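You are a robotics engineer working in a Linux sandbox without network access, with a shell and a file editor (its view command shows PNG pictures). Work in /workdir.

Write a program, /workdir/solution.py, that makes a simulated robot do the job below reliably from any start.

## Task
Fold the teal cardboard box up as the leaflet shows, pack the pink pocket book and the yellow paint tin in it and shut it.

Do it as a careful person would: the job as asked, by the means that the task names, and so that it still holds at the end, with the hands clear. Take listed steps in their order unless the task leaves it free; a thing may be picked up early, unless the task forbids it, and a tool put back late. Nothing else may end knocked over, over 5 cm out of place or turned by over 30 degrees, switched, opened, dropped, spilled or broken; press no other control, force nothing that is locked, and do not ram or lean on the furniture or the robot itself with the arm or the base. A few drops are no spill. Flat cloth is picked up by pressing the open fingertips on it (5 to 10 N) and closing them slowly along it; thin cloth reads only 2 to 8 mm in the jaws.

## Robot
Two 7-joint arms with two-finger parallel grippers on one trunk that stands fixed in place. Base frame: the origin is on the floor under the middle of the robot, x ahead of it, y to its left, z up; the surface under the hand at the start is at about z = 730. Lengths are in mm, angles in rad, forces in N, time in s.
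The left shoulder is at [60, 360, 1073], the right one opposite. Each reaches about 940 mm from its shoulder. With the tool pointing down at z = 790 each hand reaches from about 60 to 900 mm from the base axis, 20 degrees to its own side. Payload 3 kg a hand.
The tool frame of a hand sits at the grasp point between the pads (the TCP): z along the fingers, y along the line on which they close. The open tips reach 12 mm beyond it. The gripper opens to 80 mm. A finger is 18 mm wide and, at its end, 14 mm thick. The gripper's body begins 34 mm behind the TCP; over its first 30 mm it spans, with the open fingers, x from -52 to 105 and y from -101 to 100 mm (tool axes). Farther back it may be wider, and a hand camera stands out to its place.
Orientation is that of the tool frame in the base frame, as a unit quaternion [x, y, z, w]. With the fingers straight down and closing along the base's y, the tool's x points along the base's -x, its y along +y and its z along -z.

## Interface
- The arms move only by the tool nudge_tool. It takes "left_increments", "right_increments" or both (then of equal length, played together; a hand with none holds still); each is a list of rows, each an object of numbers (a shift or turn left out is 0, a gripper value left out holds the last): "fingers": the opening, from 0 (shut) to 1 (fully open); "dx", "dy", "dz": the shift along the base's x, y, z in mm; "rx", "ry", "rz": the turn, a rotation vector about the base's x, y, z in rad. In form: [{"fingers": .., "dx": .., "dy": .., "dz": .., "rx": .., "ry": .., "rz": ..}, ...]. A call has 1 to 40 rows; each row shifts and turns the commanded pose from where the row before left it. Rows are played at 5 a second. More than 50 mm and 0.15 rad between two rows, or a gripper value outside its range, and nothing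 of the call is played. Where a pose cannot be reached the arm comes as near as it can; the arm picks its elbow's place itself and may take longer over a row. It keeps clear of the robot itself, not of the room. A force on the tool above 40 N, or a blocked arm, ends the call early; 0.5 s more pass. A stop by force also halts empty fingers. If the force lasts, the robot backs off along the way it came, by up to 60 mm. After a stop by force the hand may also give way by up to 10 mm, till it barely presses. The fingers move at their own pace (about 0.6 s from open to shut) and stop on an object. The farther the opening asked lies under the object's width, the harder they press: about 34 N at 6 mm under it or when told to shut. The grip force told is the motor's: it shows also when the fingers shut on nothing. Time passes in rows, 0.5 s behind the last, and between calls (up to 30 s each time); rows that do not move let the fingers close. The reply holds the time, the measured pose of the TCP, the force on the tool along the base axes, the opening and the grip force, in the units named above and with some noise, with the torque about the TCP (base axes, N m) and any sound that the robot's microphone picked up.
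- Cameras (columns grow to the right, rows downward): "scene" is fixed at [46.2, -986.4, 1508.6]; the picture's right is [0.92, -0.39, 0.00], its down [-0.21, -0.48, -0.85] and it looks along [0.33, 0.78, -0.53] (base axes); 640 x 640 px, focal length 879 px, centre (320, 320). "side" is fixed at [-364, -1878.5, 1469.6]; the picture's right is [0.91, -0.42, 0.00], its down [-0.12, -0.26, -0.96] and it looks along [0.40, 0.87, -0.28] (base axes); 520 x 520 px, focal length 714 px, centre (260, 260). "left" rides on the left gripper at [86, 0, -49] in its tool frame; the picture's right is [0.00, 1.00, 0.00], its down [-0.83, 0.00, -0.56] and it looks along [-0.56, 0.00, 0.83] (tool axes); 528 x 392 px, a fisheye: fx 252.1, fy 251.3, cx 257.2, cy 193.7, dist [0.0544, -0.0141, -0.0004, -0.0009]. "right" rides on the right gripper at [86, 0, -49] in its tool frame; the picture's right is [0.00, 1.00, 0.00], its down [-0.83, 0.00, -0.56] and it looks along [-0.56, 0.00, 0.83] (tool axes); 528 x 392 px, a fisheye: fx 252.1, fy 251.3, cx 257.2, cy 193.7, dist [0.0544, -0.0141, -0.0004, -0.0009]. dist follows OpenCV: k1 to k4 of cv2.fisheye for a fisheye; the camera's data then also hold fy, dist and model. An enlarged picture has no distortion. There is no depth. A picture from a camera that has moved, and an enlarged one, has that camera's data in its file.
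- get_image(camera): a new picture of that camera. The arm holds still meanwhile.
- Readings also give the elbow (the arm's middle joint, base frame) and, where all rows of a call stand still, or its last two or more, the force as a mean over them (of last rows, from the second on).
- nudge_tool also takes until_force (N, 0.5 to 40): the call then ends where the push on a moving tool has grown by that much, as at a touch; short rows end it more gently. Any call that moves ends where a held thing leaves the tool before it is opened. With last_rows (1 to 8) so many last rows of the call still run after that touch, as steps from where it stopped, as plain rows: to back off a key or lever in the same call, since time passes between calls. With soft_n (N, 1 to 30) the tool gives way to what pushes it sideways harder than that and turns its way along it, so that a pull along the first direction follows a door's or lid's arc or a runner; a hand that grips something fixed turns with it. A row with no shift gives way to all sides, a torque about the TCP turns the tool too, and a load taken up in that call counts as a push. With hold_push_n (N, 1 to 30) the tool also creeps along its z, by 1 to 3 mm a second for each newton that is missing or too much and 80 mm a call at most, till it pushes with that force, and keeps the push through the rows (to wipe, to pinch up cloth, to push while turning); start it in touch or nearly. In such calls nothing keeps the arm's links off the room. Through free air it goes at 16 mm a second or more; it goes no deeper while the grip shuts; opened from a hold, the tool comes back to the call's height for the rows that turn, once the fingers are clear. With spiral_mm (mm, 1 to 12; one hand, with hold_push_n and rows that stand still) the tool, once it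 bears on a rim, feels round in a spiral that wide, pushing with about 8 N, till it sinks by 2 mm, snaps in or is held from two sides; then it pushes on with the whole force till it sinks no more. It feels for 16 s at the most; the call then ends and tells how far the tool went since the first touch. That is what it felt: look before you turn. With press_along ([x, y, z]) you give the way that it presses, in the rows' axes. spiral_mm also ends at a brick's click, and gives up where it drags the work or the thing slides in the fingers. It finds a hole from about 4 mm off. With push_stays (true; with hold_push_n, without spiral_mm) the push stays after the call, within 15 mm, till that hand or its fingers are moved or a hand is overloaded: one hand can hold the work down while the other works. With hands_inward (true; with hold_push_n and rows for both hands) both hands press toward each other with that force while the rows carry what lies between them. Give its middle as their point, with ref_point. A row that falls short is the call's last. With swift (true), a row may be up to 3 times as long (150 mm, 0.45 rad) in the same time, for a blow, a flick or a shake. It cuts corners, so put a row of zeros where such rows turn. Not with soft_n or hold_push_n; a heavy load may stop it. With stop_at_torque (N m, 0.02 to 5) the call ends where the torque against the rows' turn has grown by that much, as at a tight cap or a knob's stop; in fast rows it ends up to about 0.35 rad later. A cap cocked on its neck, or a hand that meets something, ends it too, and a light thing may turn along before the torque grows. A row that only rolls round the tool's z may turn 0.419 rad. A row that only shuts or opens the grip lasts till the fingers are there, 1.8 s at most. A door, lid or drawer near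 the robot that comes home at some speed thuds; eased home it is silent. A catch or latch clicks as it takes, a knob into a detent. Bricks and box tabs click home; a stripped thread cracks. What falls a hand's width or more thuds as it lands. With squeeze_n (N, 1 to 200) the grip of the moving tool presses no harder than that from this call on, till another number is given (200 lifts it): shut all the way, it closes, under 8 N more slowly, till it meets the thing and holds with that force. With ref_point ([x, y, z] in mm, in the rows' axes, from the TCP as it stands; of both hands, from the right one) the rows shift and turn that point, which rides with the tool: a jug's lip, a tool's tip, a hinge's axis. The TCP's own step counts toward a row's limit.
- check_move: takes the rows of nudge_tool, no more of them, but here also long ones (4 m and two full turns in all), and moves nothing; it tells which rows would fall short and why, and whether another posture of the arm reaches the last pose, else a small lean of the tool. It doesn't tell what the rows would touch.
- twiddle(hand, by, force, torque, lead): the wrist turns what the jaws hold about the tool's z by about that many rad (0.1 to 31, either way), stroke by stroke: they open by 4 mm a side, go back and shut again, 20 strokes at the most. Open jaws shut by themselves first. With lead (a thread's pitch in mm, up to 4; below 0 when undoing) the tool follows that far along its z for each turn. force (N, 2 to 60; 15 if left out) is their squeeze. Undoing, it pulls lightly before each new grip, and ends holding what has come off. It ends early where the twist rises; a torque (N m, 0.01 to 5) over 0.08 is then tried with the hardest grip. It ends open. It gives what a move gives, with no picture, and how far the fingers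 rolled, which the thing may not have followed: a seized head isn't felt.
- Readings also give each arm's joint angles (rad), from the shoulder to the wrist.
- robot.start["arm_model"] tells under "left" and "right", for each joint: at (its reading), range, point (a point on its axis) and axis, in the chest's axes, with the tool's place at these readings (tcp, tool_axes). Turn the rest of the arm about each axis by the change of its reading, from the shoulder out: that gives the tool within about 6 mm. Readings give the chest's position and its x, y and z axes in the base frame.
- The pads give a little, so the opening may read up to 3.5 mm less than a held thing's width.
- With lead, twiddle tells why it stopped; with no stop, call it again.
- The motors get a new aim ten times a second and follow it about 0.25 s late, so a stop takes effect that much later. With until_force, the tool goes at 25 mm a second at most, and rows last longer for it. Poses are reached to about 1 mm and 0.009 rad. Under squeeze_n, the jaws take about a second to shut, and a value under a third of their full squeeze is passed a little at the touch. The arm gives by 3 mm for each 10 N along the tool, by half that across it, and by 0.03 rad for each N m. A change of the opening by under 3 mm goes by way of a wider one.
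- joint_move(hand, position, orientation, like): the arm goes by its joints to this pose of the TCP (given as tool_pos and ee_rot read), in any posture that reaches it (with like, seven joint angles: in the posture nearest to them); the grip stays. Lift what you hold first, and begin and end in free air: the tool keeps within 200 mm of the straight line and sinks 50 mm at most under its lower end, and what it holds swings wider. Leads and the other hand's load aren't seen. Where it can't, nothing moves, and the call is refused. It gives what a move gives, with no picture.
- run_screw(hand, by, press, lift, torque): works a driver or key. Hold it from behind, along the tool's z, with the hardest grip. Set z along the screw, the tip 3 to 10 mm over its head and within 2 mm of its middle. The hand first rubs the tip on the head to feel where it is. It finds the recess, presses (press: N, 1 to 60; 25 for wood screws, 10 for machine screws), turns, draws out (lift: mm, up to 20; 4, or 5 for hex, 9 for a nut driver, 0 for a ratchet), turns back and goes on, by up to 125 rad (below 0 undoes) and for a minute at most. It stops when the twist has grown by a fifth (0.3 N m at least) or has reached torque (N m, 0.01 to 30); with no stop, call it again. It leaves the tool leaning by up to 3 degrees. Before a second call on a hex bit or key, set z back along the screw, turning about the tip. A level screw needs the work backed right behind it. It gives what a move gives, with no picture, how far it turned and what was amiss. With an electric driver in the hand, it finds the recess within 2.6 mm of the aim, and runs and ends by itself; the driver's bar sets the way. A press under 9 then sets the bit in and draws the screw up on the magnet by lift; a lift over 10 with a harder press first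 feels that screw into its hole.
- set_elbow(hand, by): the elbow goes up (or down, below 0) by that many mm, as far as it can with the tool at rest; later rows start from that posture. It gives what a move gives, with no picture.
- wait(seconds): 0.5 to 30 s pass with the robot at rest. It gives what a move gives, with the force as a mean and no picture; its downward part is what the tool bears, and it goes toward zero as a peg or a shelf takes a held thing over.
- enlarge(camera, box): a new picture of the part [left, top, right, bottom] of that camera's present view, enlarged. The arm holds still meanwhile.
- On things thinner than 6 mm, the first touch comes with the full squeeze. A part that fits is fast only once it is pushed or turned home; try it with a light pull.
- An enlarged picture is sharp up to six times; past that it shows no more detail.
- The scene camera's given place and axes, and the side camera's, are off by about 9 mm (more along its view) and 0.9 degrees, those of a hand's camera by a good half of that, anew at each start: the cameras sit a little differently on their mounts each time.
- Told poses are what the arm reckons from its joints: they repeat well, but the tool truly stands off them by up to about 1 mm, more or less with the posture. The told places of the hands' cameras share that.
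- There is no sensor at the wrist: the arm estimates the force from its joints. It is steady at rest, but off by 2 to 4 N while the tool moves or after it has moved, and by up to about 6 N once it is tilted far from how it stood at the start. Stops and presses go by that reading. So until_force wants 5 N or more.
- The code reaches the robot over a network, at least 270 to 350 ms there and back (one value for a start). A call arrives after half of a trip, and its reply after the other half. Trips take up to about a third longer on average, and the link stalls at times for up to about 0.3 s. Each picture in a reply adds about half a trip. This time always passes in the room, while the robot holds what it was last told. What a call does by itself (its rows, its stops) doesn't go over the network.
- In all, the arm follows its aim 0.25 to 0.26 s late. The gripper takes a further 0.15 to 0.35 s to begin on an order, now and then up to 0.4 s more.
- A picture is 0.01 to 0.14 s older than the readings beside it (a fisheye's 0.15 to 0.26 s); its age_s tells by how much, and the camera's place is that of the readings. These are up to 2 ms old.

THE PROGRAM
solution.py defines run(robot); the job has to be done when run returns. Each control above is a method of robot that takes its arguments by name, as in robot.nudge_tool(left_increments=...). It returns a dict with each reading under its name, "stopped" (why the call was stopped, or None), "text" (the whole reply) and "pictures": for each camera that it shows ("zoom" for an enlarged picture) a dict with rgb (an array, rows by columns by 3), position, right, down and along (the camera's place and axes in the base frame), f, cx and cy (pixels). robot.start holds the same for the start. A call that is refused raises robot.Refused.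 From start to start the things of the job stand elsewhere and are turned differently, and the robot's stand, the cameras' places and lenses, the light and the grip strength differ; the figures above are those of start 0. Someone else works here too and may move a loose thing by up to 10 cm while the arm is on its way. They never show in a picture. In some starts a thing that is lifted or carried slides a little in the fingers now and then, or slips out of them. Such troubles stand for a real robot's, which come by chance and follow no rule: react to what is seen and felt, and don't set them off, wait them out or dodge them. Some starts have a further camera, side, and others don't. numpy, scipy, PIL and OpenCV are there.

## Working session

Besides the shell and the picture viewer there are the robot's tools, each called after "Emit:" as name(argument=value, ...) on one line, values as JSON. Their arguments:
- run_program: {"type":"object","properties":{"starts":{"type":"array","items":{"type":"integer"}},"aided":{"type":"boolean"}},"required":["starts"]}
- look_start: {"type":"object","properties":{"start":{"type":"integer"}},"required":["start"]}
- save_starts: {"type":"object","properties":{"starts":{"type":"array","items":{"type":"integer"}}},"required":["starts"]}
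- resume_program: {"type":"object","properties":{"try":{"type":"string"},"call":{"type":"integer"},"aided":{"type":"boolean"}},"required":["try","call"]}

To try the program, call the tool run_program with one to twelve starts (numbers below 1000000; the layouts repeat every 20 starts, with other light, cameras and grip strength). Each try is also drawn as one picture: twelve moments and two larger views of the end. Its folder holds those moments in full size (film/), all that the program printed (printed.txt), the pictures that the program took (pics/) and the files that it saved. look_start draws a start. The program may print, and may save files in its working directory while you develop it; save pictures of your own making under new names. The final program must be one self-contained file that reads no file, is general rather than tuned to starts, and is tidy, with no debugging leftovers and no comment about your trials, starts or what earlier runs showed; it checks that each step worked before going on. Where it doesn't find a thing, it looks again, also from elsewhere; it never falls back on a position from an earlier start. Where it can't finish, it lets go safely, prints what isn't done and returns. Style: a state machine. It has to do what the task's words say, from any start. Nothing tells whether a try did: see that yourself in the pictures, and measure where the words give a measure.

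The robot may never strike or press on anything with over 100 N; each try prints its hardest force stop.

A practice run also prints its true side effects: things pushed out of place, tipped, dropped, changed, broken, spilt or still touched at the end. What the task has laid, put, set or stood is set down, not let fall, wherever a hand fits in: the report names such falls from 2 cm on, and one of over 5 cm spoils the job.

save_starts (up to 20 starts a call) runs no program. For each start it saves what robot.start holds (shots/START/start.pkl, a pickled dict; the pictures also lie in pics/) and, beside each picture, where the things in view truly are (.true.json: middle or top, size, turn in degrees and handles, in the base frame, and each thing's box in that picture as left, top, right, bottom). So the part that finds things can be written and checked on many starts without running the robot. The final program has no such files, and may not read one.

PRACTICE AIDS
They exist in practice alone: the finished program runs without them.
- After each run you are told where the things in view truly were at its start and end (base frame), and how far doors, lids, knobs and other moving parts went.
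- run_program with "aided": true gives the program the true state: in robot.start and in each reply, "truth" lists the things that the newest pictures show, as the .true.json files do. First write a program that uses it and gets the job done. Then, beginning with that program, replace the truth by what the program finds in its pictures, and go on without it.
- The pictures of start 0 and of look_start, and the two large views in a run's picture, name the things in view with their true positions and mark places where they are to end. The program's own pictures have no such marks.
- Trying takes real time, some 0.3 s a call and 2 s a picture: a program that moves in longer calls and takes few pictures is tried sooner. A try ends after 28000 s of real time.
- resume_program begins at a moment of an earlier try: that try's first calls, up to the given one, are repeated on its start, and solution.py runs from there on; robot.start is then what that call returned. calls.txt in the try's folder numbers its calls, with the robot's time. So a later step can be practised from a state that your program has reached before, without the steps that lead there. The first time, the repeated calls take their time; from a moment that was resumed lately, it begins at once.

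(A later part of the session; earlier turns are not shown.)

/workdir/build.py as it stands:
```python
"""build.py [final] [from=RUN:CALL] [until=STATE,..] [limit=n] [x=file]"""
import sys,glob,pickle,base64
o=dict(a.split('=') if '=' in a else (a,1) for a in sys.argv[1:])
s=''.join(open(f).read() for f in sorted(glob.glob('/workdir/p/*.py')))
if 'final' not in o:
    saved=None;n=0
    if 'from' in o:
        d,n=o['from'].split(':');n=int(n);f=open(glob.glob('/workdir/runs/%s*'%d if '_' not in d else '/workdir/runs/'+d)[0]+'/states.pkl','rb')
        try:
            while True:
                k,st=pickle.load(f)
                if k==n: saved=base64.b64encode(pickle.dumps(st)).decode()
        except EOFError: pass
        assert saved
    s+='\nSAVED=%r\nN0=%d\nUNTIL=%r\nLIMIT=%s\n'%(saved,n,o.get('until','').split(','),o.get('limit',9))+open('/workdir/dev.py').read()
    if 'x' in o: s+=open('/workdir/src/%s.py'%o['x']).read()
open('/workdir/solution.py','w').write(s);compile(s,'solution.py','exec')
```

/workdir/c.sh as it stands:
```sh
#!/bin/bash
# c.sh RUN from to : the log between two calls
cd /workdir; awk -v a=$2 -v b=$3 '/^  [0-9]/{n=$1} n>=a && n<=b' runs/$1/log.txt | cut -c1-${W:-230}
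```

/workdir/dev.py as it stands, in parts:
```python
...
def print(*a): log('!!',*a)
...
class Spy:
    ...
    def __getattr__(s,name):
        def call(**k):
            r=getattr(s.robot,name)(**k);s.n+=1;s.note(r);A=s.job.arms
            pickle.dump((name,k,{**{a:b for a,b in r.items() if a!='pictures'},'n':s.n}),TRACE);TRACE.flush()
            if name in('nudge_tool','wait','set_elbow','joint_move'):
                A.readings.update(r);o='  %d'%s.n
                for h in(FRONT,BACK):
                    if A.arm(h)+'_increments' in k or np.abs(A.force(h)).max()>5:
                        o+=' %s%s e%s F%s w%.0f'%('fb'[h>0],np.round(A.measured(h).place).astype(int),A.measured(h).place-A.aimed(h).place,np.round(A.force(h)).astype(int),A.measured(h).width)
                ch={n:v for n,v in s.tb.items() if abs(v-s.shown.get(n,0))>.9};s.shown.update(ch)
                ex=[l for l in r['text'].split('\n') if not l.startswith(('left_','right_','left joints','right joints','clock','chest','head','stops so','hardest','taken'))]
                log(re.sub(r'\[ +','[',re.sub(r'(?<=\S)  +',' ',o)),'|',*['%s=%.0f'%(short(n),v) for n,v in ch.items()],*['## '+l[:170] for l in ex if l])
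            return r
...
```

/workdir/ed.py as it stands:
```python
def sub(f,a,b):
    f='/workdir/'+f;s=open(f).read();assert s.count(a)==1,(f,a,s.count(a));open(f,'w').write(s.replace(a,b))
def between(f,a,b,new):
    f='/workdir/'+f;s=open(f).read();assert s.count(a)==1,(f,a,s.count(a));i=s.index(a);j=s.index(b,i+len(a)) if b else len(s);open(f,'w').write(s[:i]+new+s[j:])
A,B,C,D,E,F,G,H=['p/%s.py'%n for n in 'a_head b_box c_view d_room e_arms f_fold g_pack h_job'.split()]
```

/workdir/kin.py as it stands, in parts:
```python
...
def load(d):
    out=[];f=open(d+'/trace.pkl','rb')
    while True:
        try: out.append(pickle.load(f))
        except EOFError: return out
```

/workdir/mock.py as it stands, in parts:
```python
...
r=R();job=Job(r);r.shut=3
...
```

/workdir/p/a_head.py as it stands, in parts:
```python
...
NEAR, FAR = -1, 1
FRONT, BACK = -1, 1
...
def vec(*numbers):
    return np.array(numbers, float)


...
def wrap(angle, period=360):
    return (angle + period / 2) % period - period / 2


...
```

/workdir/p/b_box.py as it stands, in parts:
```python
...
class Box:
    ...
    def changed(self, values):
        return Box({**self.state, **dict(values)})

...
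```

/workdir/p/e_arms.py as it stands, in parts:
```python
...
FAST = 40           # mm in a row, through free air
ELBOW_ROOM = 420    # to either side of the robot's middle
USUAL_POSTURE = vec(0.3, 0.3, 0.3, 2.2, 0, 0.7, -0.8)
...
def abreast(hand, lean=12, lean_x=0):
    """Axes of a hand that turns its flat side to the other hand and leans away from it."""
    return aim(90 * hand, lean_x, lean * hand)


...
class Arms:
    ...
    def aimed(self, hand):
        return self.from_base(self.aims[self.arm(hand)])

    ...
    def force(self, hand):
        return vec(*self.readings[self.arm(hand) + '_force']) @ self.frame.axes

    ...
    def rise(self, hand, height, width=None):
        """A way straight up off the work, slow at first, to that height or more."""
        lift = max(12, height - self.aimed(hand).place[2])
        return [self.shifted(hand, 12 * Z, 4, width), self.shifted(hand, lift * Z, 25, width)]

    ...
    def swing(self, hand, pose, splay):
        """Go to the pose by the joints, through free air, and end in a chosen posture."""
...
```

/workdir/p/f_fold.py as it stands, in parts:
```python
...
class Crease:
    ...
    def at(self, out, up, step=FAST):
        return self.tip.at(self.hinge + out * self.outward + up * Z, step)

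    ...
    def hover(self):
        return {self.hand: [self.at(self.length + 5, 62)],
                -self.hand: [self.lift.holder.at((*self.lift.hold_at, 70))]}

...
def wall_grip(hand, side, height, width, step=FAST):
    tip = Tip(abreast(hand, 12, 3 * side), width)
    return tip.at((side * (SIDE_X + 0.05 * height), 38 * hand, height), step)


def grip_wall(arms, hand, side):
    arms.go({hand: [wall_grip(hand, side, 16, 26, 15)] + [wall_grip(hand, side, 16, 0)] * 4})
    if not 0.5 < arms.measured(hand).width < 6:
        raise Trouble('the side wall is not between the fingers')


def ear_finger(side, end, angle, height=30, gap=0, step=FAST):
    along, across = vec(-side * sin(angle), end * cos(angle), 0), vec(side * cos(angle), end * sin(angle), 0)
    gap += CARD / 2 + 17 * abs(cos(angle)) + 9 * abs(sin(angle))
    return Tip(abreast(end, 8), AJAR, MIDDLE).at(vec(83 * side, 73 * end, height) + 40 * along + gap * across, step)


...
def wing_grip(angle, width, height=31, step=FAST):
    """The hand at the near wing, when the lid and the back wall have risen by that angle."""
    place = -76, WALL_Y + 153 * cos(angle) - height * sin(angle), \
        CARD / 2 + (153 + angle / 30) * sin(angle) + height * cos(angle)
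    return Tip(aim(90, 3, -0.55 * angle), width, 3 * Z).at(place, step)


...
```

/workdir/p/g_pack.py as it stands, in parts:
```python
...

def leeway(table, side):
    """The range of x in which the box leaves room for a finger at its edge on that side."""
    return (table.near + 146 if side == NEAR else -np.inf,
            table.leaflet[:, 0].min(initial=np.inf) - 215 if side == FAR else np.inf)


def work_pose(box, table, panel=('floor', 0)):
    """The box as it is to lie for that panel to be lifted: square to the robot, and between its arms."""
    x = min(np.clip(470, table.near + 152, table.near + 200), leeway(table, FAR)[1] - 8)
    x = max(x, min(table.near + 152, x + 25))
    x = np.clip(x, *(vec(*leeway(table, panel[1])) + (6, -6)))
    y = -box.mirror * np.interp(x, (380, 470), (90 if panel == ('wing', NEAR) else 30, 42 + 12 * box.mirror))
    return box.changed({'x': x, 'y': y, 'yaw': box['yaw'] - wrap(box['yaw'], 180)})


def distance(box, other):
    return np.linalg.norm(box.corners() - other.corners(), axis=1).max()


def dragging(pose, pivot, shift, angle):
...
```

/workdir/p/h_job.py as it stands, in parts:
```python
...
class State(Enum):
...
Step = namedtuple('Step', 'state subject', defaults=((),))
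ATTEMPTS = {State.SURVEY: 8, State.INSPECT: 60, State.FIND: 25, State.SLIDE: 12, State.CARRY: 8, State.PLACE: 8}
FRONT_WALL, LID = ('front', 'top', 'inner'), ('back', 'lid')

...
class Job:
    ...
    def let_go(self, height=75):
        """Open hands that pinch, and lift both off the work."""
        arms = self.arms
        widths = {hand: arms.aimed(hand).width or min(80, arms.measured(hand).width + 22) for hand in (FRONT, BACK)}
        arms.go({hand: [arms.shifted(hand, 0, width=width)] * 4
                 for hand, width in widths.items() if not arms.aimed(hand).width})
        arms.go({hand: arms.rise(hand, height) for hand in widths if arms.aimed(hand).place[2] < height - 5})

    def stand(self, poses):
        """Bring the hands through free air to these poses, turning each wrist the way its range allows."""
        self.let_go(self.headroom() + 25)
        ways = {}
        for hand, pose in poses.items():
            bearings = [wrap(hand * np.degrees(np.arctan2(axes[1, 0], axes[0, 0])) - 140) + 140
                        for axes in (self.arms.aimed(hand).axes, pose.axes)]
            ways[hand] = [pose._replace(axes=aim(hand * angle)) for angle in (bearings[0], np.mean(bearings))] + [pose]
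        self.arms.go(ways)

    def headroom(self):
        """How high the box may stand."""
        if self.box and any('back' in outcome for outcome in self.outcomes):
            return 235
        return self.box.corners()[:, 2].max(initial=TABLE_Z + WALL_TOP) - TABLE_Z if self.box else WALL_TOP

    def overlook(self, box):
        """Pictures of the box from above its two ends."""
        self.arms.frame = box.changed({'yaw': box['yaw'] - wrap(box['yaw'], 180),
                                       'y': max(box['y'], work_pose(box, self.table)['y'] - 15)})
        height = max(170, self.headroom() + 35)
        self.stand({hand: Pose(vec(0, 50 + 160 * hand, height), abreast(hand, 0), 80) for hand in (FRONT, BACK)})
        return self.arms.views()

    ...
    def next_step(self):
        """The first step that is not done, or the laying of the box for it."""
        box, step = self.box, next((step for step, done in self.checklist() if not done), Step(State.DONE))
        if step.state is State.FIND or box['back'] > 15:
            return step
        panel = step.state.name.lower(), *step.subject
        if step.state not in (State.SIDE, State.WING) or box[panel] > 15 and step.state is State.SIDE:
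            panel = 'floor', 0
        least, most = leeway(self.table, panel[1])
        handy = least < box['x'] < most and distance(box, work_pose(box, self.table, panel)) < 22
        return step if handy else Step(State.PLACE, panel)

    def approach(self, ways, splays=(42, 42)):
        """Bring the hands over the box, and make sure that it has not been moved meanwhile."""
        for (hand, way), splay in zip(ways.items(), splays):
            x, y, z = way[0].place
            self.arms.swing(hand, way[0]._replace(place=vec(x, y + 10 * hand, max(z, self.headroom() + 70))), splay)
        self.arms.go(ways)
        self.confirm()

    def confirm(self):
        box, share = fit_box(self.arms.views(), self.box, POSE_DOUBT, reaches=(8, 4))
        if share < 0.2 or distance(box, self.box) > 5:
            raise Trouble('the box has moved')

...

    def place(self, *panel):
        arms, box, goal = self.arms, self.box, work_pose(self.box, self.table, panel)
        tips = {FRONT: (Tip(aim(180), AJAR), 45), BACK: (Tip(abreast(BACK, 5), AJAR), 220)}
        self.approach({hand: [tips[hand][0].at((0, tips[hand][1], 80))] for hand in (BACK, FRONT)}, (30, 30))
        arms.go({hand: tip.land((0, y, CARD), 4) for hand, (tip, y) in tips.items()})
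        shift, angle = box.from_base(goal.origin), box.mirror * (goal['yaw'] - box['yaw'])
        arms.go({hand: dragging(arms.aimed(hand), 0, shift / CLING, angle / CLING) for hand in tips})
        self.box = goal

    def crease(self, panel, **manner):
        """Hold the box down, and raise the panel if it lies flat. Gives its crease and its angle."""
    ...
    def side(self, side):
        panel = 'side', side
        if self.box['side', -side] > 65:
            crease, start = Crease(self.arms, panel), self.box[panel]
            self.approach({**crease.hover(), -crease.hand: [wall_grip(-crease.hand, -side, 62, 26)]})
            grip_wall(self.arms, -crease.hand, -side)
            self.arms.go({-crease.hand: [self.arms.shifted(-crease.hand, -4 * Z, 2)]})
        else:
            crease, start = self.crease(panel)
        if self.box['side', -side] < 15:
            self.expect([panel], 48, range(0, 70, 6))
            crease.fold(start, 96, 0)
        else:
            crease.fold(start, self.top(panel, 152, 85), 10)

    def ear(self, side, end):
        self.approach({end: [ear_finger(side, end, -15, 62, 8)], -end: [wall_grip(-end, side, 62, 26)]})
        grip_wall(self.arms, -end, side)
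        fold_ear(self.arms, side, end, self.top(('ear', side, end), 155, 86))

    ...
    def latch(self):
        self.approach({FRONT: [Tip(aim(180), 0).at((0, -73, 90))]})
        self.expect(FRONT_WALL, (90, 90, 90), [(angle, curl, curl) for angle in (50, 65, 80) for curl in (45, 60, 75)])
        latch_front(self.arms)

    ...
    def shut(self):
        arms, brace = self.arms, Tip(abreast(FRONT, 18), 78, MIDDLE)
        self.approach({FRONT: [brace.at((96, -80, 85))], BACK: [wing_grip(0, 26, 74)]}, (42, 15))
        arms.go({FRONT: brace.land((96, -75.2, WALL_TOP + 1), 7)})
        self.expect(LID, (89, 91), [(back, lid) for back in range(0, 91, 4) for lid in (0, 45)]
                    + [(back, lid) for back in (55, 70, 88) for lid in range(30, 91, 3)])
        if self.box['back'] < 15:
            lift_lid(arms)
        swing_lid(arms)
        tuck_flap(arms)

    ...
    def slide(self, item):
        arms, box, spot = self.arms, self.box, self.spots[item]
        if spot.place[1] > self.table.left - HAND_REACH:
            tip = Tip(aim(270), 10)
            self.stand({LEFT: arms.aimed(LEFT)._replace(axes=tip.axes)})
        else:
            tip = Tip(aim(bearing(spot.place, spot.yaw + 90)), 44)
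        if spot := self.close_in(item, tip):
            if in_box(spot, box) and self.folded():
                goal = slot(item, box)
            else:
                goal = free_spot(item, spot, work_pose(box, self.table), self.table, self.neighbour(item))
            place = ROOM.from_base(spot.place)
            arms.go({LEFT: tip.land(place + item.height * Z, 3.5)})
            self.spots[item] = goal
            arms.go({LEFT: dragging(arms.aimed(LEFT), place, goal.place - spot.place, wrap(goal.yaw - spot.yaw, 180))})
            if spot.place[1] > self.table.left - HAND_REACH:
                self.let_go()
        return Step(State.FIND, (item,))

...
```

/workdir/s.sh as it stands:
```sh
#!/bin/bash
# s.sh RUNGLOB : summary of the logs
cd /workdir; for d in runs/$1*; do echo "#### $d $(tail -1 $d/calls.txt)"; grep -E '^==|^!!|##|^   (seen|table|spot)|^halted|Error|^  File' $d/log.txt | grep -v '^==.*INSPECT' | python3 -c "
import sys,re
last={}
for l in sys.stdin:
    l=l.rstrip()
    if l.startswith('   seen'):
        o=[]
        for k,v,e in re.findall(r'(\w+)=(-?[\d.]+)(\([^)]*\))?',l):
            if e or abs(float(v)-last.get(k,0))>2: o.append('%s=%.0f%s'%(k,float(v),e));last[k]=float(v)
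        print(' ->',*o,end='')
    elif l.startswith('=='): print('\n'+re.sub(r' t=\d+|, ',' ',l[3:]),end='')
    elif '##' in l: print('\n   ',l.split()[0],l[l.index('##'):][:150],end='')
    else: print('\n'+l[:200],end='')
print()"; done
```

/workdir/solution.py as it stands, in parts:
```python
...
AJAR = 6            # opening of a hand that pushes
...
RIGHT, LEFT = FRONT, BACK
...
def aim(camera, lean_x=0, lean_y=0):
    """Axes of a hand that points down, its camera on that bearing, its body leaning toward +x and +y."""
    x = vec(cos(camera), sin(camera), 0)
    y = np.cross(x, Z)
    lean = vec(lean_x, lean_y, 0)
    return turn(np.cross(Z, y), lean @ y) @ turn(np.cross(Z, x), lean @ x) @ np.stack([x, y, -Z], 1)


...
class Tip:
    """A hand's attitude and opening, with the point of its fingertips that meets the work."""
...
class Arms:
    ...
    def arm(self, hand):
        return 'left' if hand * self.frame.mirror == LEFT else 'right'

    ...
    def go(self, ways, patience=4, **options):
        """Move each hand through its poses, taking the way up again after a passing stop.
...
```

```bash
cd /workdir && python3 - <<'EOF'
from ed import *
between(G,"def leeway","def distance",'''def leeway(table, side):
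    """The range of x in which the box leaves room for a finger at its edge on that side."""
    return (table.near + 138 if side == NEAR else -np.inf,
            table.leaflet[:, 0].min(initial=np.inf) - 213 if side == FAR else np.inf)


def work_pose(box, table, side=0, aside=30):
    """The box as it is to lie: square to the robot, with room on that side.

    Close to the robot, the shoulders cramp the hands, so it is put farther aside for work on the lid.
    """
    least, most = leeway(table, NEAR)[0], leeway(table, FAR)[1]
    x = min(np.clip(470, least + 12, least + 90), max(most - 12, (least + most) / 2))
    x = np.clip(x, *(vec(*leeway(table, side)) + (5, -5)))
    y = -box.mirror * np.interp(x, (390, 470), (aside, 42 + 12 * box.mirror))
    return box.changed({'x': x, 'y': y, 'yaw': box['yaw'] - wrap(box['yaw'], 180)})


''')
between(H,"        panel = step.state.name.lower()","    def approach",'''        lifts = step.state in (State.SIDE, State.WING) and box[(step.state.name.lower(), *step.subject)] < 15
        side, aside = step.subject[0] if lifts else 0, ASIDE.get(step.state, 30)
        least, most = leeway(self.table, side)
        handy = least < box['x'] < most and distance(box, work_pose(box, self.table, side, aside)) < 25
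        return step if handy else Step(State.PLACE, (side, aside))

''')
sub(H,"FRONT_WALL, LID =","ASIDE = {State.WING: 150, State.FLAP: 150, State.SHUT: 65}\nFRONT_WALL, LID =")
between(H,"    def place(self, *panel):","        arms.go({hand: tip.land",'''    def place(self, side, aside):
        arms, box, goal = self.arms, self.box, work_pose(self.box, self.table, side, aside)
        first = 45 if box['front'] > 15 else -30
        tips = {FRONT: (Tip(aim(180), AJAR), first), BACK: (Tip(abreast(BACK, 8), AJAR), first + 200)}
        self.approach({hand: [tip.at((0, y, 80))] for hand, (tip, y) in tips.items()}, {BACK: 20})
''')
between(H,"    def approach(self, ways","        self.confirm()",'''    def approach(self, ways, splays=()):
        """Bring the hands over the box, and make sure that it has not been moved meanwhile."""
        arms = self.arms
        for hand in sorted(ways, key=lambda hand: hand * (arms.aimed(hand).place - ways[hand][0].place)[1]):
            x, y, z = ways[hand][0].place
            above = ways[hand][0]._replace(place=vec(x, y + 8 * hand, max(z, self.headroom() + 45)))
            arms.swing(hand, above, dict(splays).get(hand, SPLAY))
        arms.go(ways)
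''')
sub(H,"BACK: [wing_grip(0, 26, 74)]}, (42, 15))","BACK: [wing_grip(0, 26, 74)]}, {BACK: 15})")
sub(H,"        self.approach({end: [ear_finger(side, end, -15, 62, 8)], -end: [wall_grip(-end, side, 62, 26)]})","        self.approach({end: [ear_finger(side, end, -15, 62, 8)], -end: [wall_grip(-end, side, 62, 26)]},\n                      {end: 18 if side == NEAR else 35, -end: 55})")
sub(E,"ELBOW_ROOM =","SPLAY = 48          # how far the wrists swing outward, to let the hands come close\nELBOW_ROOM =")
sub(H,"'y': max(box['y'], work_pose(box, self.table)['y'] - 15)})","'y': np.clip(box['y'], -50 * box.mirror - 50, 50 - 50 * box.mirror)})")
EOF
for a in "240/572 1;234/600 -1" "333/687 1;426/801 1" "222/561 1;270/636 -1"; do (python3 mock.py ${a%;*} 3 > tmp/m1.txt 2>&1 & python3 mock.py ${a#*;} 3 > tmp/m2.txt 2>&1; wait); echo "## $a"; cat tmp/m1.txt tmp/m2.txt | grep -v -E 'FIND|CARRY|SLIDE|^The' | cut -c1-160; done
```

```text
## 240/572 1;234/600 -1
PLACE [-1, 30] [383. -30.]
PLACE [1, 30] [354. -30.]
SIDE [1] c7 -6 body/block @25/25
EAR [-1, 1] c3 -18 bulge/wrist @21/40
EAR [-1, -1] JM left -40 bulge/bulge; c1 -78 bulge/bulge @1/1; c2 -56 fore/bulge @6/8; c3 -84 bulge/bulge @6/40
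INSPECT [] c1 -56 fore/fore @3/4; c2 -54 fore/fore @3/5
PLACE [-1, 150] [ 383. -150.]
PLACE [1, 150] [ 354. -150.]
FLAP [] c7 3 body/block @23/23
PLACE [0, 65] [368.5 -65. ]
INSPECT [] c2 {'elbow'} unreachable
724 s 53 steps
PLACE [-1, 30] [379.5  30. ]
SIDE [1] c7 -6 block/body @25/25
EAR [-1, 1] JM right 5 bulge/bulge; c1 -29 bulge/bulge @1/1; c2 -7 bulge/wrist @6/8; c3 -90 bulge/bulge @36/40
INSPECT [] c1 -48 fore/bulge @3/4; c2 -69 bulge/bulge @5/5
EAR [-1, -1] c3 -46 bulge/wrist @21/40
INSPECT [] c2 2 bulge/wrist @5/5
INSPECT [] c3 {'elbow'} unreachable
PLACE [-1, 150] [379.5 150. ]
FLAP [] c7 3 block/body @23/23
PLACE [0, 65] [379.5  65. ]
INSPECT [] c1 {'elbow'} unreachable
INSPECT [] c1 {'elbow'} unreachable; c2 {'elbow'} unreachable
676 s 49 steps
## 333/687 1;426/801 1
PLACE [-1, 30] [476. -54.]
PLACE [1, 30] [469.  -53.7]
SIDE [1] c7 -6 body/block @25/25
PLACE [-1, 150] [476. -54.]
PLACE [1, 150] [469.  -55.2]
FLAP [] c7 3 body/block @23/23
INSPECT [] c2 {'elbow'} unreachable
INSPECT [] c1 {'elbow'} unreachable
SHUT [] c13 -3 bulge/bulge @3/9; c14 3 bulge/bulge @3/8
624 s 45 steps
PLACE [-1, 30] [576. -54.]
SIDE [1] c7 -6 body/block @25/25
INSPECT [] c3 {'elbow'} unreachable
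FLAP [] c7 3 body/block @23/23
INSPECT [] c2 {'elbow'} unreachable
INSPECT [] c1 {'elbow'} unreachable
574 s 39 steps
## 222/561 1;270/636 -1
PLACE [-1, 30] [365. -30.]
PLACE [1, 30] [343. -30.]
SIDE [1] c7 -6 body/block @25/25
EAR [-1, 1] c3 -21 bulge/wrist @21/40
INSPECT [] c3 {'elbow'} unreachable
EAR [-1, -1] JM left -37 bulge/bulge; c1 -77 bulge/bulge @1/1; c2 -54 bulge/bulge @3/8; c3 -85 bulge/bulge @6/40
INSPECT [] c1 -56 fore/fore @3/4; c2 -53 fore/fore @3/5
ROLL [] JM right bad
PLACE [-1, 150] [ 365. -150.]
PLACE [1, 150] [ 343. -150.]
FLAP [] c7 3 body/block @23/23
PLACE [0, 65] [354. -65.]
INSPECT [] c2 {'elbow'} unreachable
722 s 53 steps
PLACE [-1, 30] [415.5  30. ]
SIDE [1] c7 -6 block/body @25/25
EAR [-1, -1] c1 1 bulge/wrist @1/1; c3 {'left'} unreachable
INSPECT [] c3 {'left'} unreachable
PLACE [-1, 150] [415.5  111.75]
FLAP [] c7 3 block/body @23/23
PLACE [0, 65] [415.5   53.84]
INSPECT [] c2 {'elbow'} unreachable
674 s 49 steps
```

```bash
cd /workdir && python3 - <<'EOF'
from ed import *
sub(H,"{end: 18 if side == NEAR else 35, -end: 55})","{end: float(os.environ['S1']) if side == NEAR else 35, -end: float(os.environ['S2'])})")
sub(G,"(aside, 42 + 12 * box.mirror))","(aside, 42)) - 12")
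sub(G,"aside=30","aside=15");sub(H,"ASIDE.get(step.state, 30)","ASIDE.get(step.state, 15)")
sub(F,"38 * hand, height)","46 * hand, height)")
EOF
for S in "48 48" "70 48" "70 35" "85 40"; do export S1=${S% *} S2=${S#* }; echo "## $S"; for a in "222/561 1;234/600 -1" "260/624 1;333/687 1"; do (python3 mock.py ${a%;*} 8 > tmp/m1.txt 2>&1 & python3 mock.py ${a#*;} 8 > tmp/m2.txt 2>&1; wait); for i in 1 2; do echo "-"; grep -E '^EAR \[-1' tmp/m$i.txt | cut -c1-160; done; done; done
```

```text
## 48 48
-
EAR [-1, 1] c3 -18 bulge/wrist @21/40
-
EAR [-1, 1] JM right -18 bulge/bulge; c1 6 bulge/bulge @1/1; c2 2 bulge/wrist @6/8; c3 -63 bulge/bulge @18/40
-
-
## 70 48
-
-
EAR [-1, 1] c2 2 bulge/wrist @6/8; c3 -9 bulge/wrist @21/40
-
-
## 70 35
-
-
-
-
## 85 40
-
-
-
-
```

```bash
cd /workdir && python3 - <<'EOF'
from ed import *
between(H,"    def stand(self, poses):","    def headroom",'''    def stand(self, poses, splay=10, splays=()):
        """Bring the hands through free air to these poses, first the one that makes way for the other."""
        arms = self.arms
        self.let_go(self.headroom() + 45)
        for hand in sorted(poses, key=lambda hand: hand * (arms.aimed(hand).place - poses[hand].place)[1]):
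            x, y, z = poses[hand].place
            above = poses[hand]._replace(place=vec(x, y + 8 * hand, max(z, self.headroom() + 45)))
            arms.swing(hand, above, dict(splays).get(hand, splay))
        arms.go({hand: [pose] * 3 for hand, pose in poses.items()})

''')
between(H,"    def approach(self, ways","        self.confirm()",'''    def approach(self, poses, splays=()):
        """Bring the hands over the box, and make sure that it has not been moved meanwhile."""
        self.stand(poses, SPLAY, splays)
''')
sub(H,"{hand: [tip.at((0, y, 80))] for hand","{hand: tip.at((0, y, 80)) for hand")
between(H,"        self.approach({end: [ear_finger","        grip_wall(self.arms, -end","        self.approach({end: ear_finger(side, end, -15, 62, 8), -end: wall_grip(-end, side, 62, 26)},\n                      {end: 75 if side == NEAR else 42, -end: 40})\n")
sub(H,"-crease.hand: [wall_grip(-crease.hand, -side, 62, 26)]}","-crease.hand: wall_grip(-crease.hand, -side, 62, 26)}")
sub(H,"{FRONT: [Tip(aim(180), 0).at((0, -73, 90))]}","{FRONT: Tip(aim(180), 0).at((0, -73, 90))}, {FRONT: 15}")
sub(H,"{FRONT: [brace.at((96, -80, 85))], BACK: [wing_grip(0, 26, 74)]}","{FRONT: brace.at((96, -80, 85)), BACK: wing_grip(0, 26, 74)}")
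sub(F,"""        return {self.hand: [self.at(self.length + 5, 62)],
                -self.hand: [self.lift.holder.at((*self.lift.hold_at, 70))]}""","""        return {self.hand: self.at(self.length + 5, 62), -self.hand: self.lift.holder.at((*self.lift.hold_at, 70))}""")
sub(H,"arms.go({hand: arms.rise(hand, height) for hand in widths if arms.aimed(hand).place[2] < height - 5})","arms.go({hand: arms.rise(hand, height) for hand in widths if arms.aimed(hand).place[2] < height - 15})")
sub(H,"            self.stand({LEFT: arms.aimed(LEFT)._replace(axes=tip.axes)})\n","")
sub('dev.py',"if A.arm(h)+'_increments' in k or np.abs(A.force(h)).max()>5:","if k.get('hand')==A.arm(h): o+=' JM %s %s dq %.2f t%.0f'%(k['hand'],vec(*r[k['hand']+'_joint angles']),np.abs(vec(*k['like'])-r[k['hand']+'_joint angles']).max(),r['clock'])\n                    if A.arm(h)+'_increments' in k or np.abs(A.force(h)).max()>5:")
EOF
for a in "222/561 1;234/600 -1"; do (python3 mock.py ${a%;*} 3 > tmp/m1.txt 2>&1 & python3 mock.py ${a#*;} 3 > tmp/m2.txt 2>&1; wait); echo "## $a"; cat tmp/m1.txt tmp/m2.txt | grep -v '^PLACE.\{9,11\}\[' | cut -c1-160; done; python3 build.py limit=2
```

```text
## 222/561 1;234/600 -1
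SIDE [1] c7 -6 body/block @25/25
FLAP [] c7 3 body/block @23/23
SLIDE ['pocket book'] c2 {'elbow', 'left'} unreachable; c3 {'elbow', 'left'} unreachable; c4 {'left'} unreachable
FIND ['pocket book'] JM left -22 wrist/body; c3 -26 wrist/finger @3/3
FIND ['paint tin'] JM right -22 wrist/body; c1 -26 wrist/finger @3/3
FIND ['pocket book'] JM left -22 wrist/body; c2 -26 wrist/finger @3/3
SLIDE ['pocket book'] JM left 12 wrist/finger
FIND ['pocket book'] JM left -16 l6/finger; c3 -12 l6/finger @3/3
The box is folded, packed and shut.
795 s 53 steps
SIDE [1] c7 -6 block/body @25/25
FLAP [] c7 {'right'} unreachable; c7 3 block/body @23/23
INSPECT [] c1 {'elbow'} unreachable
The box is folded, packed and shut.
750 s 49 steps
```

Emit:
run_program(starts=[16,0], aided=true)

```text
start 16: the program ran to its end; ended at 383 s after 163 calls; force stops 0; side effects: none; picture: runs/068_start16/film.png
truly, at the start (base frame, mm): teal cardboard box middle [464.0, -48.0, 731.0], turned 3.0 degrees; pink pocket book middle [451.0, 388.0, 740.0], turned 88.0 degrees; teal cardboard box inside top [464.0, -47.0, 733.0], turned 3.0 degrees; yellow paint tin middle [569.0, 335.0, 739.0], turned -33.0 degrees; teal cardboard box right front ear middle [574.0, -145.0, 731.0], turned to -0.0 degrees (shut 90.0, open 0.0); teal cardboard box front wall middle [469.0, -149.0, 731.0], turned to -0.0 degrees (shut 90.0, open 0.0); teal cardboard box wall top middle [470.0, -176.0, 731.0], turned to -0.0 degrees (shut 90.0, open 0.0); teal cardboard box inner wall middle [472.0, -203.0, 731.0], turned to 0.0 degrees (shut 90.0, open 0.0); teal cardboard box right side middle [569.0, -43.0, 731.0], turned to -0.0 degrees (shut 90.0, open 0.0); teal cardboard box left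 front ear middle [364.0, -156.0, 731.0], turned to -0.0 degrees (shut 90.0, open 0.0); teal cardboard box left side middle [358.0, -54.0, 731.0], turned to -0.0 degrees (shut 90.0, open 0.0); teal cardboard box right back ear middle [564.0, 57.0, 731.0], turned to 0.0 degrees (shut 90.0, open 0.0); teal cardboard box back wall middle [459.0, 52.0, 731.0], turned to -0.0 degrees (shut 90.0, open 0.0); teal cardboard box lid flap middle [449.0, 239.0, 731.0], turned to 0.0 degrees (shut 90.0, open 0.0); box leaflet middle [810.0, -33.0, 863.0], turned -80.0 degrees; teal cardboard box lid middle [454.0, 148.0, 731.0], turned to 0.0 degrees (shut 90.0, open 0.0)
truly, at the end (base frame, mm): teal cardboard box middle [484.0, -70.0, 732.0], turned -11.0 degrees; pink pocket book middle [451.0, 388.0, 740.0], turned 88.0 degrees; teal cardboard box inside top [484.0, -69.0, 733.0], turned -11.0 degrees; yellow paint tin middle [569.0, 335.0, 739.0], turned -33.0 degrees; teal cardboard box right front ear middle [551.0, -187.0, 755.0], turned to -0.9 degrees (shut 90.0, open 0.0); teal cardboard box front wall middle [465.0, -169.0, 732.0], turned to 0.0 degrees (shut 90.0, open 0.0); teal cardboard box wall top middle [460.0, -196.0, 732.0], turned to 0.0 degrees (shut 90.0, open 0.0); teal cardboard box left lid wing middle [427.0, 143.0, 732.0], turned to 0.3 degrees (shut 90.0, open 0.0); teal cardboard box lid middle [520.0, 123.0, 732.0], turned to 0.0 degrees (shut 90.0, open 0.0); teal cardboard box inner wall middle [455.0, -223.0, 732.0], turned to 0.0 degrees (shut 90.0, open 0.0); teal cardboard box left front ear middle [368.0, -153.0, 748.0], turned to 0.0 degrees (shut 90.0, open 0.0); teal cardboard box lid flap middle [537.0, 212.0, 732.0], turned to 0.1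 degrees (shut 90.0, open 0.0); teal cardboard box right side middle [570.0, -87.0, 755.0], turned to 75.6 degrees (shut 90.0, open 0.0); teal cardboard box left back ear middle [405.0, 46.0, 748.0], turned to 0.1 degrees (shut 90.0, open 0.0); teal cardboard box back wall middle [502.0, 29.0, 732.0], turned to -0.0 degrees (shut 90.0, open 0.0); teal cardboard box left side middle [386.0, -52.0, 748.0], turned to 44.3 degrees (shut 90.0, open 0.0)
truly, parts that move: teal cardboard box right front ear turns from 90 (shut) to 0 (open) degrees: -0 at the start, -5.3 to -0 on the way, -0.9 at the end; teal cardboard box front wall turns from 90 (shut) to 0 (open) degrees: -0 at the start, -0 to -0 on the way, 0 at the end; teal cardboard box wall top turns from 90 (shut) to 0 (open) degrees: -0 at the start, -0 to -0 on the way, 0 at the end; teal cardboard box inner wall turns from 90 (shut) to 0 (open) degrees: 0 at the start, 0 to 0 on the way, 0 at the end; teal cardboard box right side turns from 90 (shut) to 0 (open) degrees: -0 at the start, -0 to 137.1 on the way, 75.6 at the end; teal cardboard box left front ear turns from 90 (shut) to 0 (open) degrees: -0 at the start, -0 to -0 on the way, 0 at the end; teal cardboard box left side turns from 90 (shut) to 0 (open) degrees: -0 at the start, -0 to 91.9 on the way, 44.3 at the end; teal cardboard box right back ear turns from 90 (shut) to 0 (open) degrees: 0 at the start, -5.3 to 0.1 on the way, -1.5 at the end

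start 0: the program ran to its end; ended at 298 s after 140 calls; force stops 0; side effects: none; picture: runs/068_start0/film.png
truly, at the start (base frame, mm): teal cardboard box middle [433.0, -8.0, 731.0], turned -170.0 degrees; pink pocket book middle [385.0, 450.0, 740.0], turned -47.0 degrees; teal cardboard box inside top [433.0, -9.0, 733.0], turned -170.0 degrees; yellow paint tin middle [508.0, 322.0, 739.0], turned 170.0 degrees; box leaflet middle [696.0, 101.0, 863.0], turned -89.0 degrees; teal cardboard box left side middle [537.0, 11.0, 731.0], turned to -0.0 degrees (shut 90.0, open 0.0); teal cardboard box left back ear middle [554.0, -88.0, 731.0], turned to 0.0 degrees (shut 90.0, open 0.0); teal cardboard box left front ear middle [519.0, 112.0, 731.0], turned to -0.0 degrees (shut 90.0, open 0.0); teal cardboard box front wall middle [416.0, 92.0, 731.0], turned to -0.0 degrees (shut 90.0, open 0.0); teal cardboard box back wall middle [451.0, -107.0, 731.0], turned to -0.0 degrees (shut 90.0, open 0.0); teal cardboard box wall top middle [411.0, 119.0, 731.0], turned to -0.0 degrees (shut 90.0, open 0.0); teal cardboard box left lid wing middle [562.0, -187.0, 731.0], turned to 0.0 degrees (shut 90.0, open 0.0); teal cardboard box inner wall middle [406.0, 145.0, 731.0], turned to 0.0 degrees (shut 90.0, open 0.0); teal cardboard box lid middle [467.0, -201.0, 731.0], turned to 0.0 degrees (shut 90.0, open 0.0); teal cardboard box right side middle [329.0, -26.0, 731.0], turned to 0.0 degrees (shut 90.0, open 0.0); teal cardboard box right back ear middle [347.0, -125.0, 731.0], turned to 0.0 degrees (shut 90.0, open 0.0)
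truly, at the end (base frame, mm): teal cardboard box middle [387.0, 3.0, 732.0], turned -178.0 degrees; pink pocket book middle [385.0, 450.0, 740.0], turned -47.0 degrees; teal cardboard box inside top [387.0, 2.0, 733.0], turned -178.0 degrees; yellow paint tin middle [508.0, 322.0, 739.0], turned 170.0 degrees; teal cardboard box left front ear middle [441.0, 80.0, 760.0], turned to 86.4 degrees (shut 90.0, open 0.0); teal cardboard box front wall middle [383.0, 104.0, 732.0], turned to 0.0 degrees (shut 90.0, open 0.0); teal cardboard box right front ear middle [299.0, 103.0, 755.0], turned to -0.6 degrees (shut 90.0, open 0.0); teal cardboard box lid middle [394.0, -193.0, 732.0], turned to 0.0 degrees (shut 90.0, open 0.0); teal cardboard box wall top middle [382.0, 131.0, 732.0], turned to -0.0 degrees (shut 90.0, open 0.0); teal cardboard box inner wall middle [381.0, 158.0, 732.0], turned to -0.0 degrees (shut 90.0, open 0.0); teal cardboard box lid flap middle [398.0, -284.0, 732.0], turned to 0.0 degrees (shut 90.0, open 0.0); teal cardboard box right lid wing middle [299.0, -199.0, 732.0], turned to 0.2 degrees (shut 90.0, open 0.0); teal cardboard box right back ear middle [307.0, -100.0, 755.0], turned to -0.6 degrees (shut 90.0, open 0.0); teal cardboard box left lid wing middle [490.0, -192.0, 732.0], turned to 0.3 degrees (shut 90.0, open 0.0); teal cardboard box left side middle [472.0, 6.0, 755.0], turned to 81.4 degrees (shut 90.0, open 0.0); teal cardboard box right side middle [303.0, 0.0, 756.0], turned to 84.6 degrees (shut 90.0, open 0.0)
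truly, parts that move: teal cardboard box left side turns from 90 (shut) to 0 (open) degrees: -0 at the start, -0 to 136.4 on the way, 81.4 at the end; teal cardboard box left back ear turns from 90 (shut) to 0 (open) degrees: 0 at the start, -4 to 84.6 on the way, 84.6 at the end; teal cardboard box left front ear turns from 90 (shut) to 0 (open) degrees: -0 at the start, -4 to 86.4 on the way, 86.4 at the end; teal cardboard box front wall turns from 90 (shut) to 0 (open) degrees: -0 at the start, -0 to -0 on the way, 0 at the end; teal cardboard box back wall turns from 90 (shut) to 0 (open) degrees: -0 at the start, -0 to 0.1 on the way, -0 at the end; teal cardboard box wall top turns from 90 (shut) to 0 (open) degrees: -0 at the start, -0 to -0 on the way, -0 at the end; teal cardboard box left lid wing turns from 90 (shut) to 0 (open) degrees: 0 at the start, 0 to 0.3 on the way, 0.3 at the end; teal cardboard box inner wall turns from 90 (shut) to 0 (open) degrees: 0 at the start, 0 to 0 on the way, -0 at the end
```

```bash
cd /workdir; ./s.sh 068 | cut -c1-200; grep -E 'JM' runs/068_start0/log.txt | head -12 | cut -c1-120
```

```text
#### runs/068_start0 138 297.7 s get_image

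0  SURVEY -> x=433 y=-9(-1.7) ya=-170
   table (np.float64(240.0), np.float64(-312.0), np.float64(540.0)) foot 600.0 goal [382.5   3.  730. ] [(array([382.6, 447.8]), 133, True), (array([507. , 319.2]), 171, True)] -> y=-9(-1.4)
18  PLACE [-1 15] -> x=392 y=-0(-1.3) ya=-176
31  PLACE [-1 15] -> x=385 y=2(-1.5) ya=-178
44  SIDE [-1] -> sN=46 y=2(-1.6)
62  SIDE [1] -> sF=81 y=2(-1.1)
81  SIDE [-1] -> sN=85 x=388 y=2(-1.5)
98  EAR [1 -1] -> eFf=85 y=1(-1.4)
112  EAR [1 1] -> eFb=84 y=2(-1.6)
126  EAR [-1 1]
!! Could not fold an ear in: it found no way there; nothing moved. Looking again. -> eFf=85(-1.5) y=2(-1.6)
132  EAR [-1 1]
!! Could not fold an ear in: it found no way there; nothing moved. Looking again. -> y=2(-1.7)
138  EAR [-1 1]
halted
#### runs/068_start16 162 383.0 s get_image

0  SURVEY -> x=464 y=-48 ya=3
   table (np.float64(333.0), np.float64(-309.0), np.float64(546.0)) foot 687.0 goal [472.5 -54.  730. ] [(array([453.1, 393.7]), 88, True), (array([571.1, 338.7]), 141, True)] -> y=-48(+0.7)
18  PLACE [-1 15] -> x=476 y=-53(+0.7)
31  SIDE [-1] -> sN=45
49  PLACE [1 15] -> x=473 ya=1
62  SIDE [1] -> sF=77 x=463(+0.8) y=-24(+0.8) ya=6
81  PLACE [0 15] -> x=474(+0.7) y=-50(+0.8) ya=2
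94  SIDE [1] -> sF=80 x=468(+0.7) y=-26(+1.0) ya=6
109  PLACE [0 15] -> x=475 y=-50(+0.6) ya=1
122  SIDE [-1]
!! Could not fold a side wall up: the box has moved. Looking again.
!! Could not see how far the box is folded: it found no way there; nothing moved. Looking again.
128  SURVEY -> x=469(+1.5) y=-82 ya=-9
   table (np.float64(333.0), np.float64(-309.0), np.float64(546.0)) foot 687.0 goal [472.5 -54.  730. ] [(array([452.7, 393.6]), 88, True), (array([571. , 337.8]), 145, True)] -> sN=42(-2.1) x=469(+0.
138  PLACE [0 15] -> x=473(+1.1) y=-59 ya=-3
151  SIDE [-1]
!! Could not fold a side wall up: the box has moved. Looking again. -> sF=75 x=484(+1.0) y=-70 ya=-11
162  PLACE [0 15]
halted
  1 JM right [-0.1 -0.7 0.5 2.6 0.4 1.4 0.2] dq 0.01 t3 | x=433 y=-8 ya=-170
  2 JM left [-0.1 -0.7 0.5 2.6 0.4 1.4 0.2] dq 0.01 t5 |
  6 JM right [-0.3 -0.2 0.7 2.7 0.2 0.5 -1.3] dq 0.07 t11 |
  7 JM left [-1. -0.3 1.6 2.6 0.5 0.6 -1.3] dq 0.06 t14 |
  14 JM right [-0.4 -0.2 0.8 2.7 0.2 0.5 -1.4] dq 0.02 t22 |
  15 JM left [0.2 0. 0.4 2.6 0. 0.6 -1. ] dq 0.23 t26 |
  19 JM right [-0.2 0.3 0.6 2.6 -0. 0.3 -1.4] dq 0.02 t31 |
  20 JM left [0.6 0.3 0.1 2.4 -0.1 0.4 1. ] dq 0.03 t34 |
  27 JM left [-0.6 -0.3 1.3 2.7 0.5 0.6 -1.3] dq 0.07 t53 |
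  28 JM right [-0.1 -0.3 0.6 2.9 0.3 0.5 -1.4] dq 0.02 t55 |
  32 JM right [-0.3 0.2 0.8 2.8 0.1 0.2 -1.3] dq 0.02 t60 |
  33 JM left [0.6 0.2 0.2 2.5 -0.1 0.4 0.9] dq 0.04 t64 |
```

```bash
cd /workdir && W=190 ./c.sh 068_start16 58 76; echo; W=190 ./c.sh 068_start16 117 128; echo; W=190 ./c.sh 068_start0 121 128;  W=190 ./c.sh 068_start0 24 25; sed -n '126,128p' runs/068_start0/calls.txt | cut -c1-200; python3 - <<'EOF'
import kin
tr=kin.load('runs/068_start16')
for n,k,r in tr:
    if r['n'] in(123,124): print(r['text'][:300].replace('\n',' | '));print([l for l in r['text'].split('\n') if not l.startswith(('left_','right_'))])
EOF
```

```text
  58 JM right [0.5 0. -0.1 2.6 0. 0.6 -1.1] dq 0.15 t120 |
  59 JM left [1.9 0.2 -1.4 2.5 0.3 0.6 -1.3] dq 0.07 t124 |
  60 f[0 -110 170] e[0. -0.1 0.4] F[0 -1 1] w80 b[0 210 170] e[0.1 -0.1 -0.1] F[0 1 2] w80 |
    fit 4 share 0.92 moved 6.0 (0.1s)
    fit 4 share 0.92 moved 0.1 (0.1s)
   seen sN=44.2 x=472.6 y=-53.2 ya=0.7 elb 268.0 -321.0
== 62 t=126 SIDE [1]
  63 JM right [-0.3 0.4 0.8 2.6 -0.4 0.2 -0.7] dq 0.01 t130 |
  64 JM left [0.1 0.8 0.5 1.8 -0.5 0.5 -0.7] dq 0.01 t134 |
  65 f[-47 -22 84] e[-0.6 0.1 -0.1] F[0 -1 1] w37 b[149 22 77] e[-0.5 -0.3 -0.4] F[-1 1 0] w6 |
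    fit 3 share 0.78 moved 1.6 (0.1s)
  68 f[-46 -23 16] e[0.1 -0.4 10.4] F[-4 -4 31] w37 | z=0
  69 f[-46 -23 16] e[0.2 -0.3 10.4] F[-3 -5 30] w37 b[149 22 16] e[-0.5 -0.6 2.6] F[-1 1 4] w6 |
  70 f[-46 -23 16] e[0.1 -0.1 10.4] F[-5 -5 32] w37 b[144 23 16] e[3.8 0.7 1.7] F[10 1 0] w4 | y=-53
  71 f[-46 -22 16] e[0. 0.3 10.6] F[-7 -5 33] w37 b[128 24 50] e[3.9 1.9 2.1] F[10 4 4] w4 | sF=47
  72 f[-46 -22 16] e[0. 0.3 10.6] F[-8 -5 33] w37 b[149 23 32] e[-0. 0.2 0. ] F[1 1 -1] w6 | sF=21
  73 f[-46 -22 16] e[-0.1 0.6 10.6] F[-8 -4 32] w36 b[69 24 44] e[6.5 1.2 7.7] F[15 5 12] w6 | sF=135 eFf=-2 eFb=-2
  74 f[-46 -22 16] e[-0.3 0.6 10.6] F[-8 -4 32] w36 b[69 24 44] e[6.3 1.4 7.5] F[14 5 12] w6 | eFf=-3 eFb=-3
  75 f[-46 -22 16] e[-0.1 0.6 10.6] F[-7 -4 30] w37 b[127 23 78] e[0. 0.4 0.4] F[1 3 -1] w6 | sF=80 eFf=-1 eFb=-1
== 75 t=170 INSPECT 
  76 f[-46 -23 96] e[-0.1 -0.3 -0.3] F[0 0 1] w37 b[127 24 96] e[0.4 -0. -0.5] F[0 1 0] w6 |

  117 f[-1 -32 96] e[-0.9 -0.5 -0.3] F[1 1 0] w6 b[2 161 96] e[0.8 -0.3 -0.3] F[1 1 0] w5 | y=-51 z=1
  118 JM right [0.9 0. -0.4 2.6 0. 0.6 -1.2] dq 0.09 t288 |
  119 JM left [1.8 0.2 -1.3 2.5 0.3 0.6 -1.3] dq 0.08 t292 |
  120 f[0 -110 170] e[-0.1 -0.1 -0.1] F[1 0 0] w80 b[0 210 170] e[-0.1 0.1 0. ] F[1 2 0] w80 |
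    fit 5 share 0.96 moved 9.2 (0.2s)
    fit 5 share 0.96 moved 0.3 (0.2s)
   seen sN=43.4 sF=79.6 x=475.3 y=-50.1(+0.6) ya=1.4 elb 270.0 -316.0
== 122 t=294 SIDE [-1]
  123 JM right [-0.5 0.3 1.1 2.8 -0.3 0.2 -0.8] dq 0.01 t299 |
  124 JM left [-0.1 0.7 0.7 2. -0.4 0.6 -0.7] dq 0.03 t303 | x=468 y=-82 ya=-9
  125 f[-149 -22 77] e[0.3 0.4 -0.3] F[0 -1 1] w6 b[85 41 76] e[0. 0.3 -0. ] F[2 0 0] w26 |
    fit 3 share 0.14 moved 27.5 (0.1s)
!! Could not fold a side wall up: the box has moved. Looking again.
== 127 t=305 INSPECT 
  128 f[-149 -26 96] e[-0. -0.1 -0.1] F[-1 1 0] w6 b[85 43 96] e[0.2 0.5 -0.1] F[1 2 -1] w26 |
!! Could not see how far the box is folded: it found no way there; nothing moved. Looking again.
== 128 t=308 SURVEY 

  121 f[81 -43 98] e[-0.5 -0.1 -0.3] F[1 0 2] w25 b[55 101 98] e[0.2 0.1 -0.6] F[0 1 0] w6 |
  122 JM right [-0.2 -0.3 0.6 2.8 0.3 0.5 -1.4] dq 0.02 t274 |
  123 JM left [-0.6 -0.3 1.3 2.7 0.6 0.6 -1.3] dq 0.06 t276 |
  124 f[0 -109 170] e[-0. 0.7 -0.3] F[-3 -2 0] w80 b[0 210 170] e[-0.1 -0.2 0. ] F[-2 1 0] w80 |
    fit 7 share 0.89 moved 1.8 (0.2s)
    fit 7 share 0.89 moved 0.4 (0.2s)
   seen sN=84.6 sF=80.8 eFf=85.2 eFb=84.4 x=386.9 y=1.7(-1.6) ya=-177.8 elb 249.0 -307.0
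== 126 t=278 EAR [-1, 1]
  127 JM left [0.2 0.1 0.7 2.8 0.2 -0. -0.8] dq 0.03 t282 |
!! Could not fold an ear in: it found no way there; nothing moved. Looking again.
== 127 t=282 INSPECT 
  128 JM left [-0.6 -0.3 1.3 2.7 0.5 0.6 -1.3] dq 0.06 t285 |
  24 f[0 -30 15] e[-0.4 0.3 3.6] F[1 -2 10] w5 b[0 164 16] e[-0.2 0.3 4.2] F[-4 1 11] w5 |
  25 f[-42 -51 15] e[2.5 0.4 3.4] F[3 -1 7] w5 b[-78 140 16] e[2.5 0.8 4.1] F[3 4 10] w5 | x=393 y=1 ya=-176
== 25 t=47 INSPECT 
126 278.8 s get_image
127 282.5 s joint_move
128 285.3 s joint_move
clock: 298.8 | left_tool_pos: [472.3, 156.1, 900.0] | left_ee_rot: [0.707, 0.707, 0.0, -0.001] | left_force: [-0.3, 1.9, 0.1] | left_torque: [-0.25, -0.07, 0.07] | left_width: 79.7 | left_finger_force: 0.1 | left_joint angles: [1.791, 0.169, -1.302, 2.52, 0.293, 0.597, -1.323] | left_elbow: [121.2, 269.1, 1381.1] | r
['clock: 298.8', 'chest position: [-0.3, 0.3, 1072.8]', 'chest axes: [[1.0, 0.0, 0.0001], [0.0, 1.0, -0.0002], [-0.0001, 0.0002, 1.0]]']
clock: 303.1 | left_tool_pos: [559.6, 1.0, 825.7] | left_ee_rot: [0.691, 0.715, -0.092, 0.056] | left_force: [1.4, 0.9, -0.6] | left_torque: [-0.01, 0.16, -0.04] | left_width: 79.7 | left_finger_force: 0.0 | left_joint angles: [-0.108, 0.702, 0.7, 2.007, -0.429, 0.55, -0.717] | left_elbow: [316.0, 334.1, 1274.1] | ri
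['clock: 303.1', 'chest position: [-0.1, 0.1, 1072.8]', 'chest axes: [[1.0, 0.0, 0.0], [0.0, 1.0, 0.0], [0.0, 0.0, 1.0]]']
```

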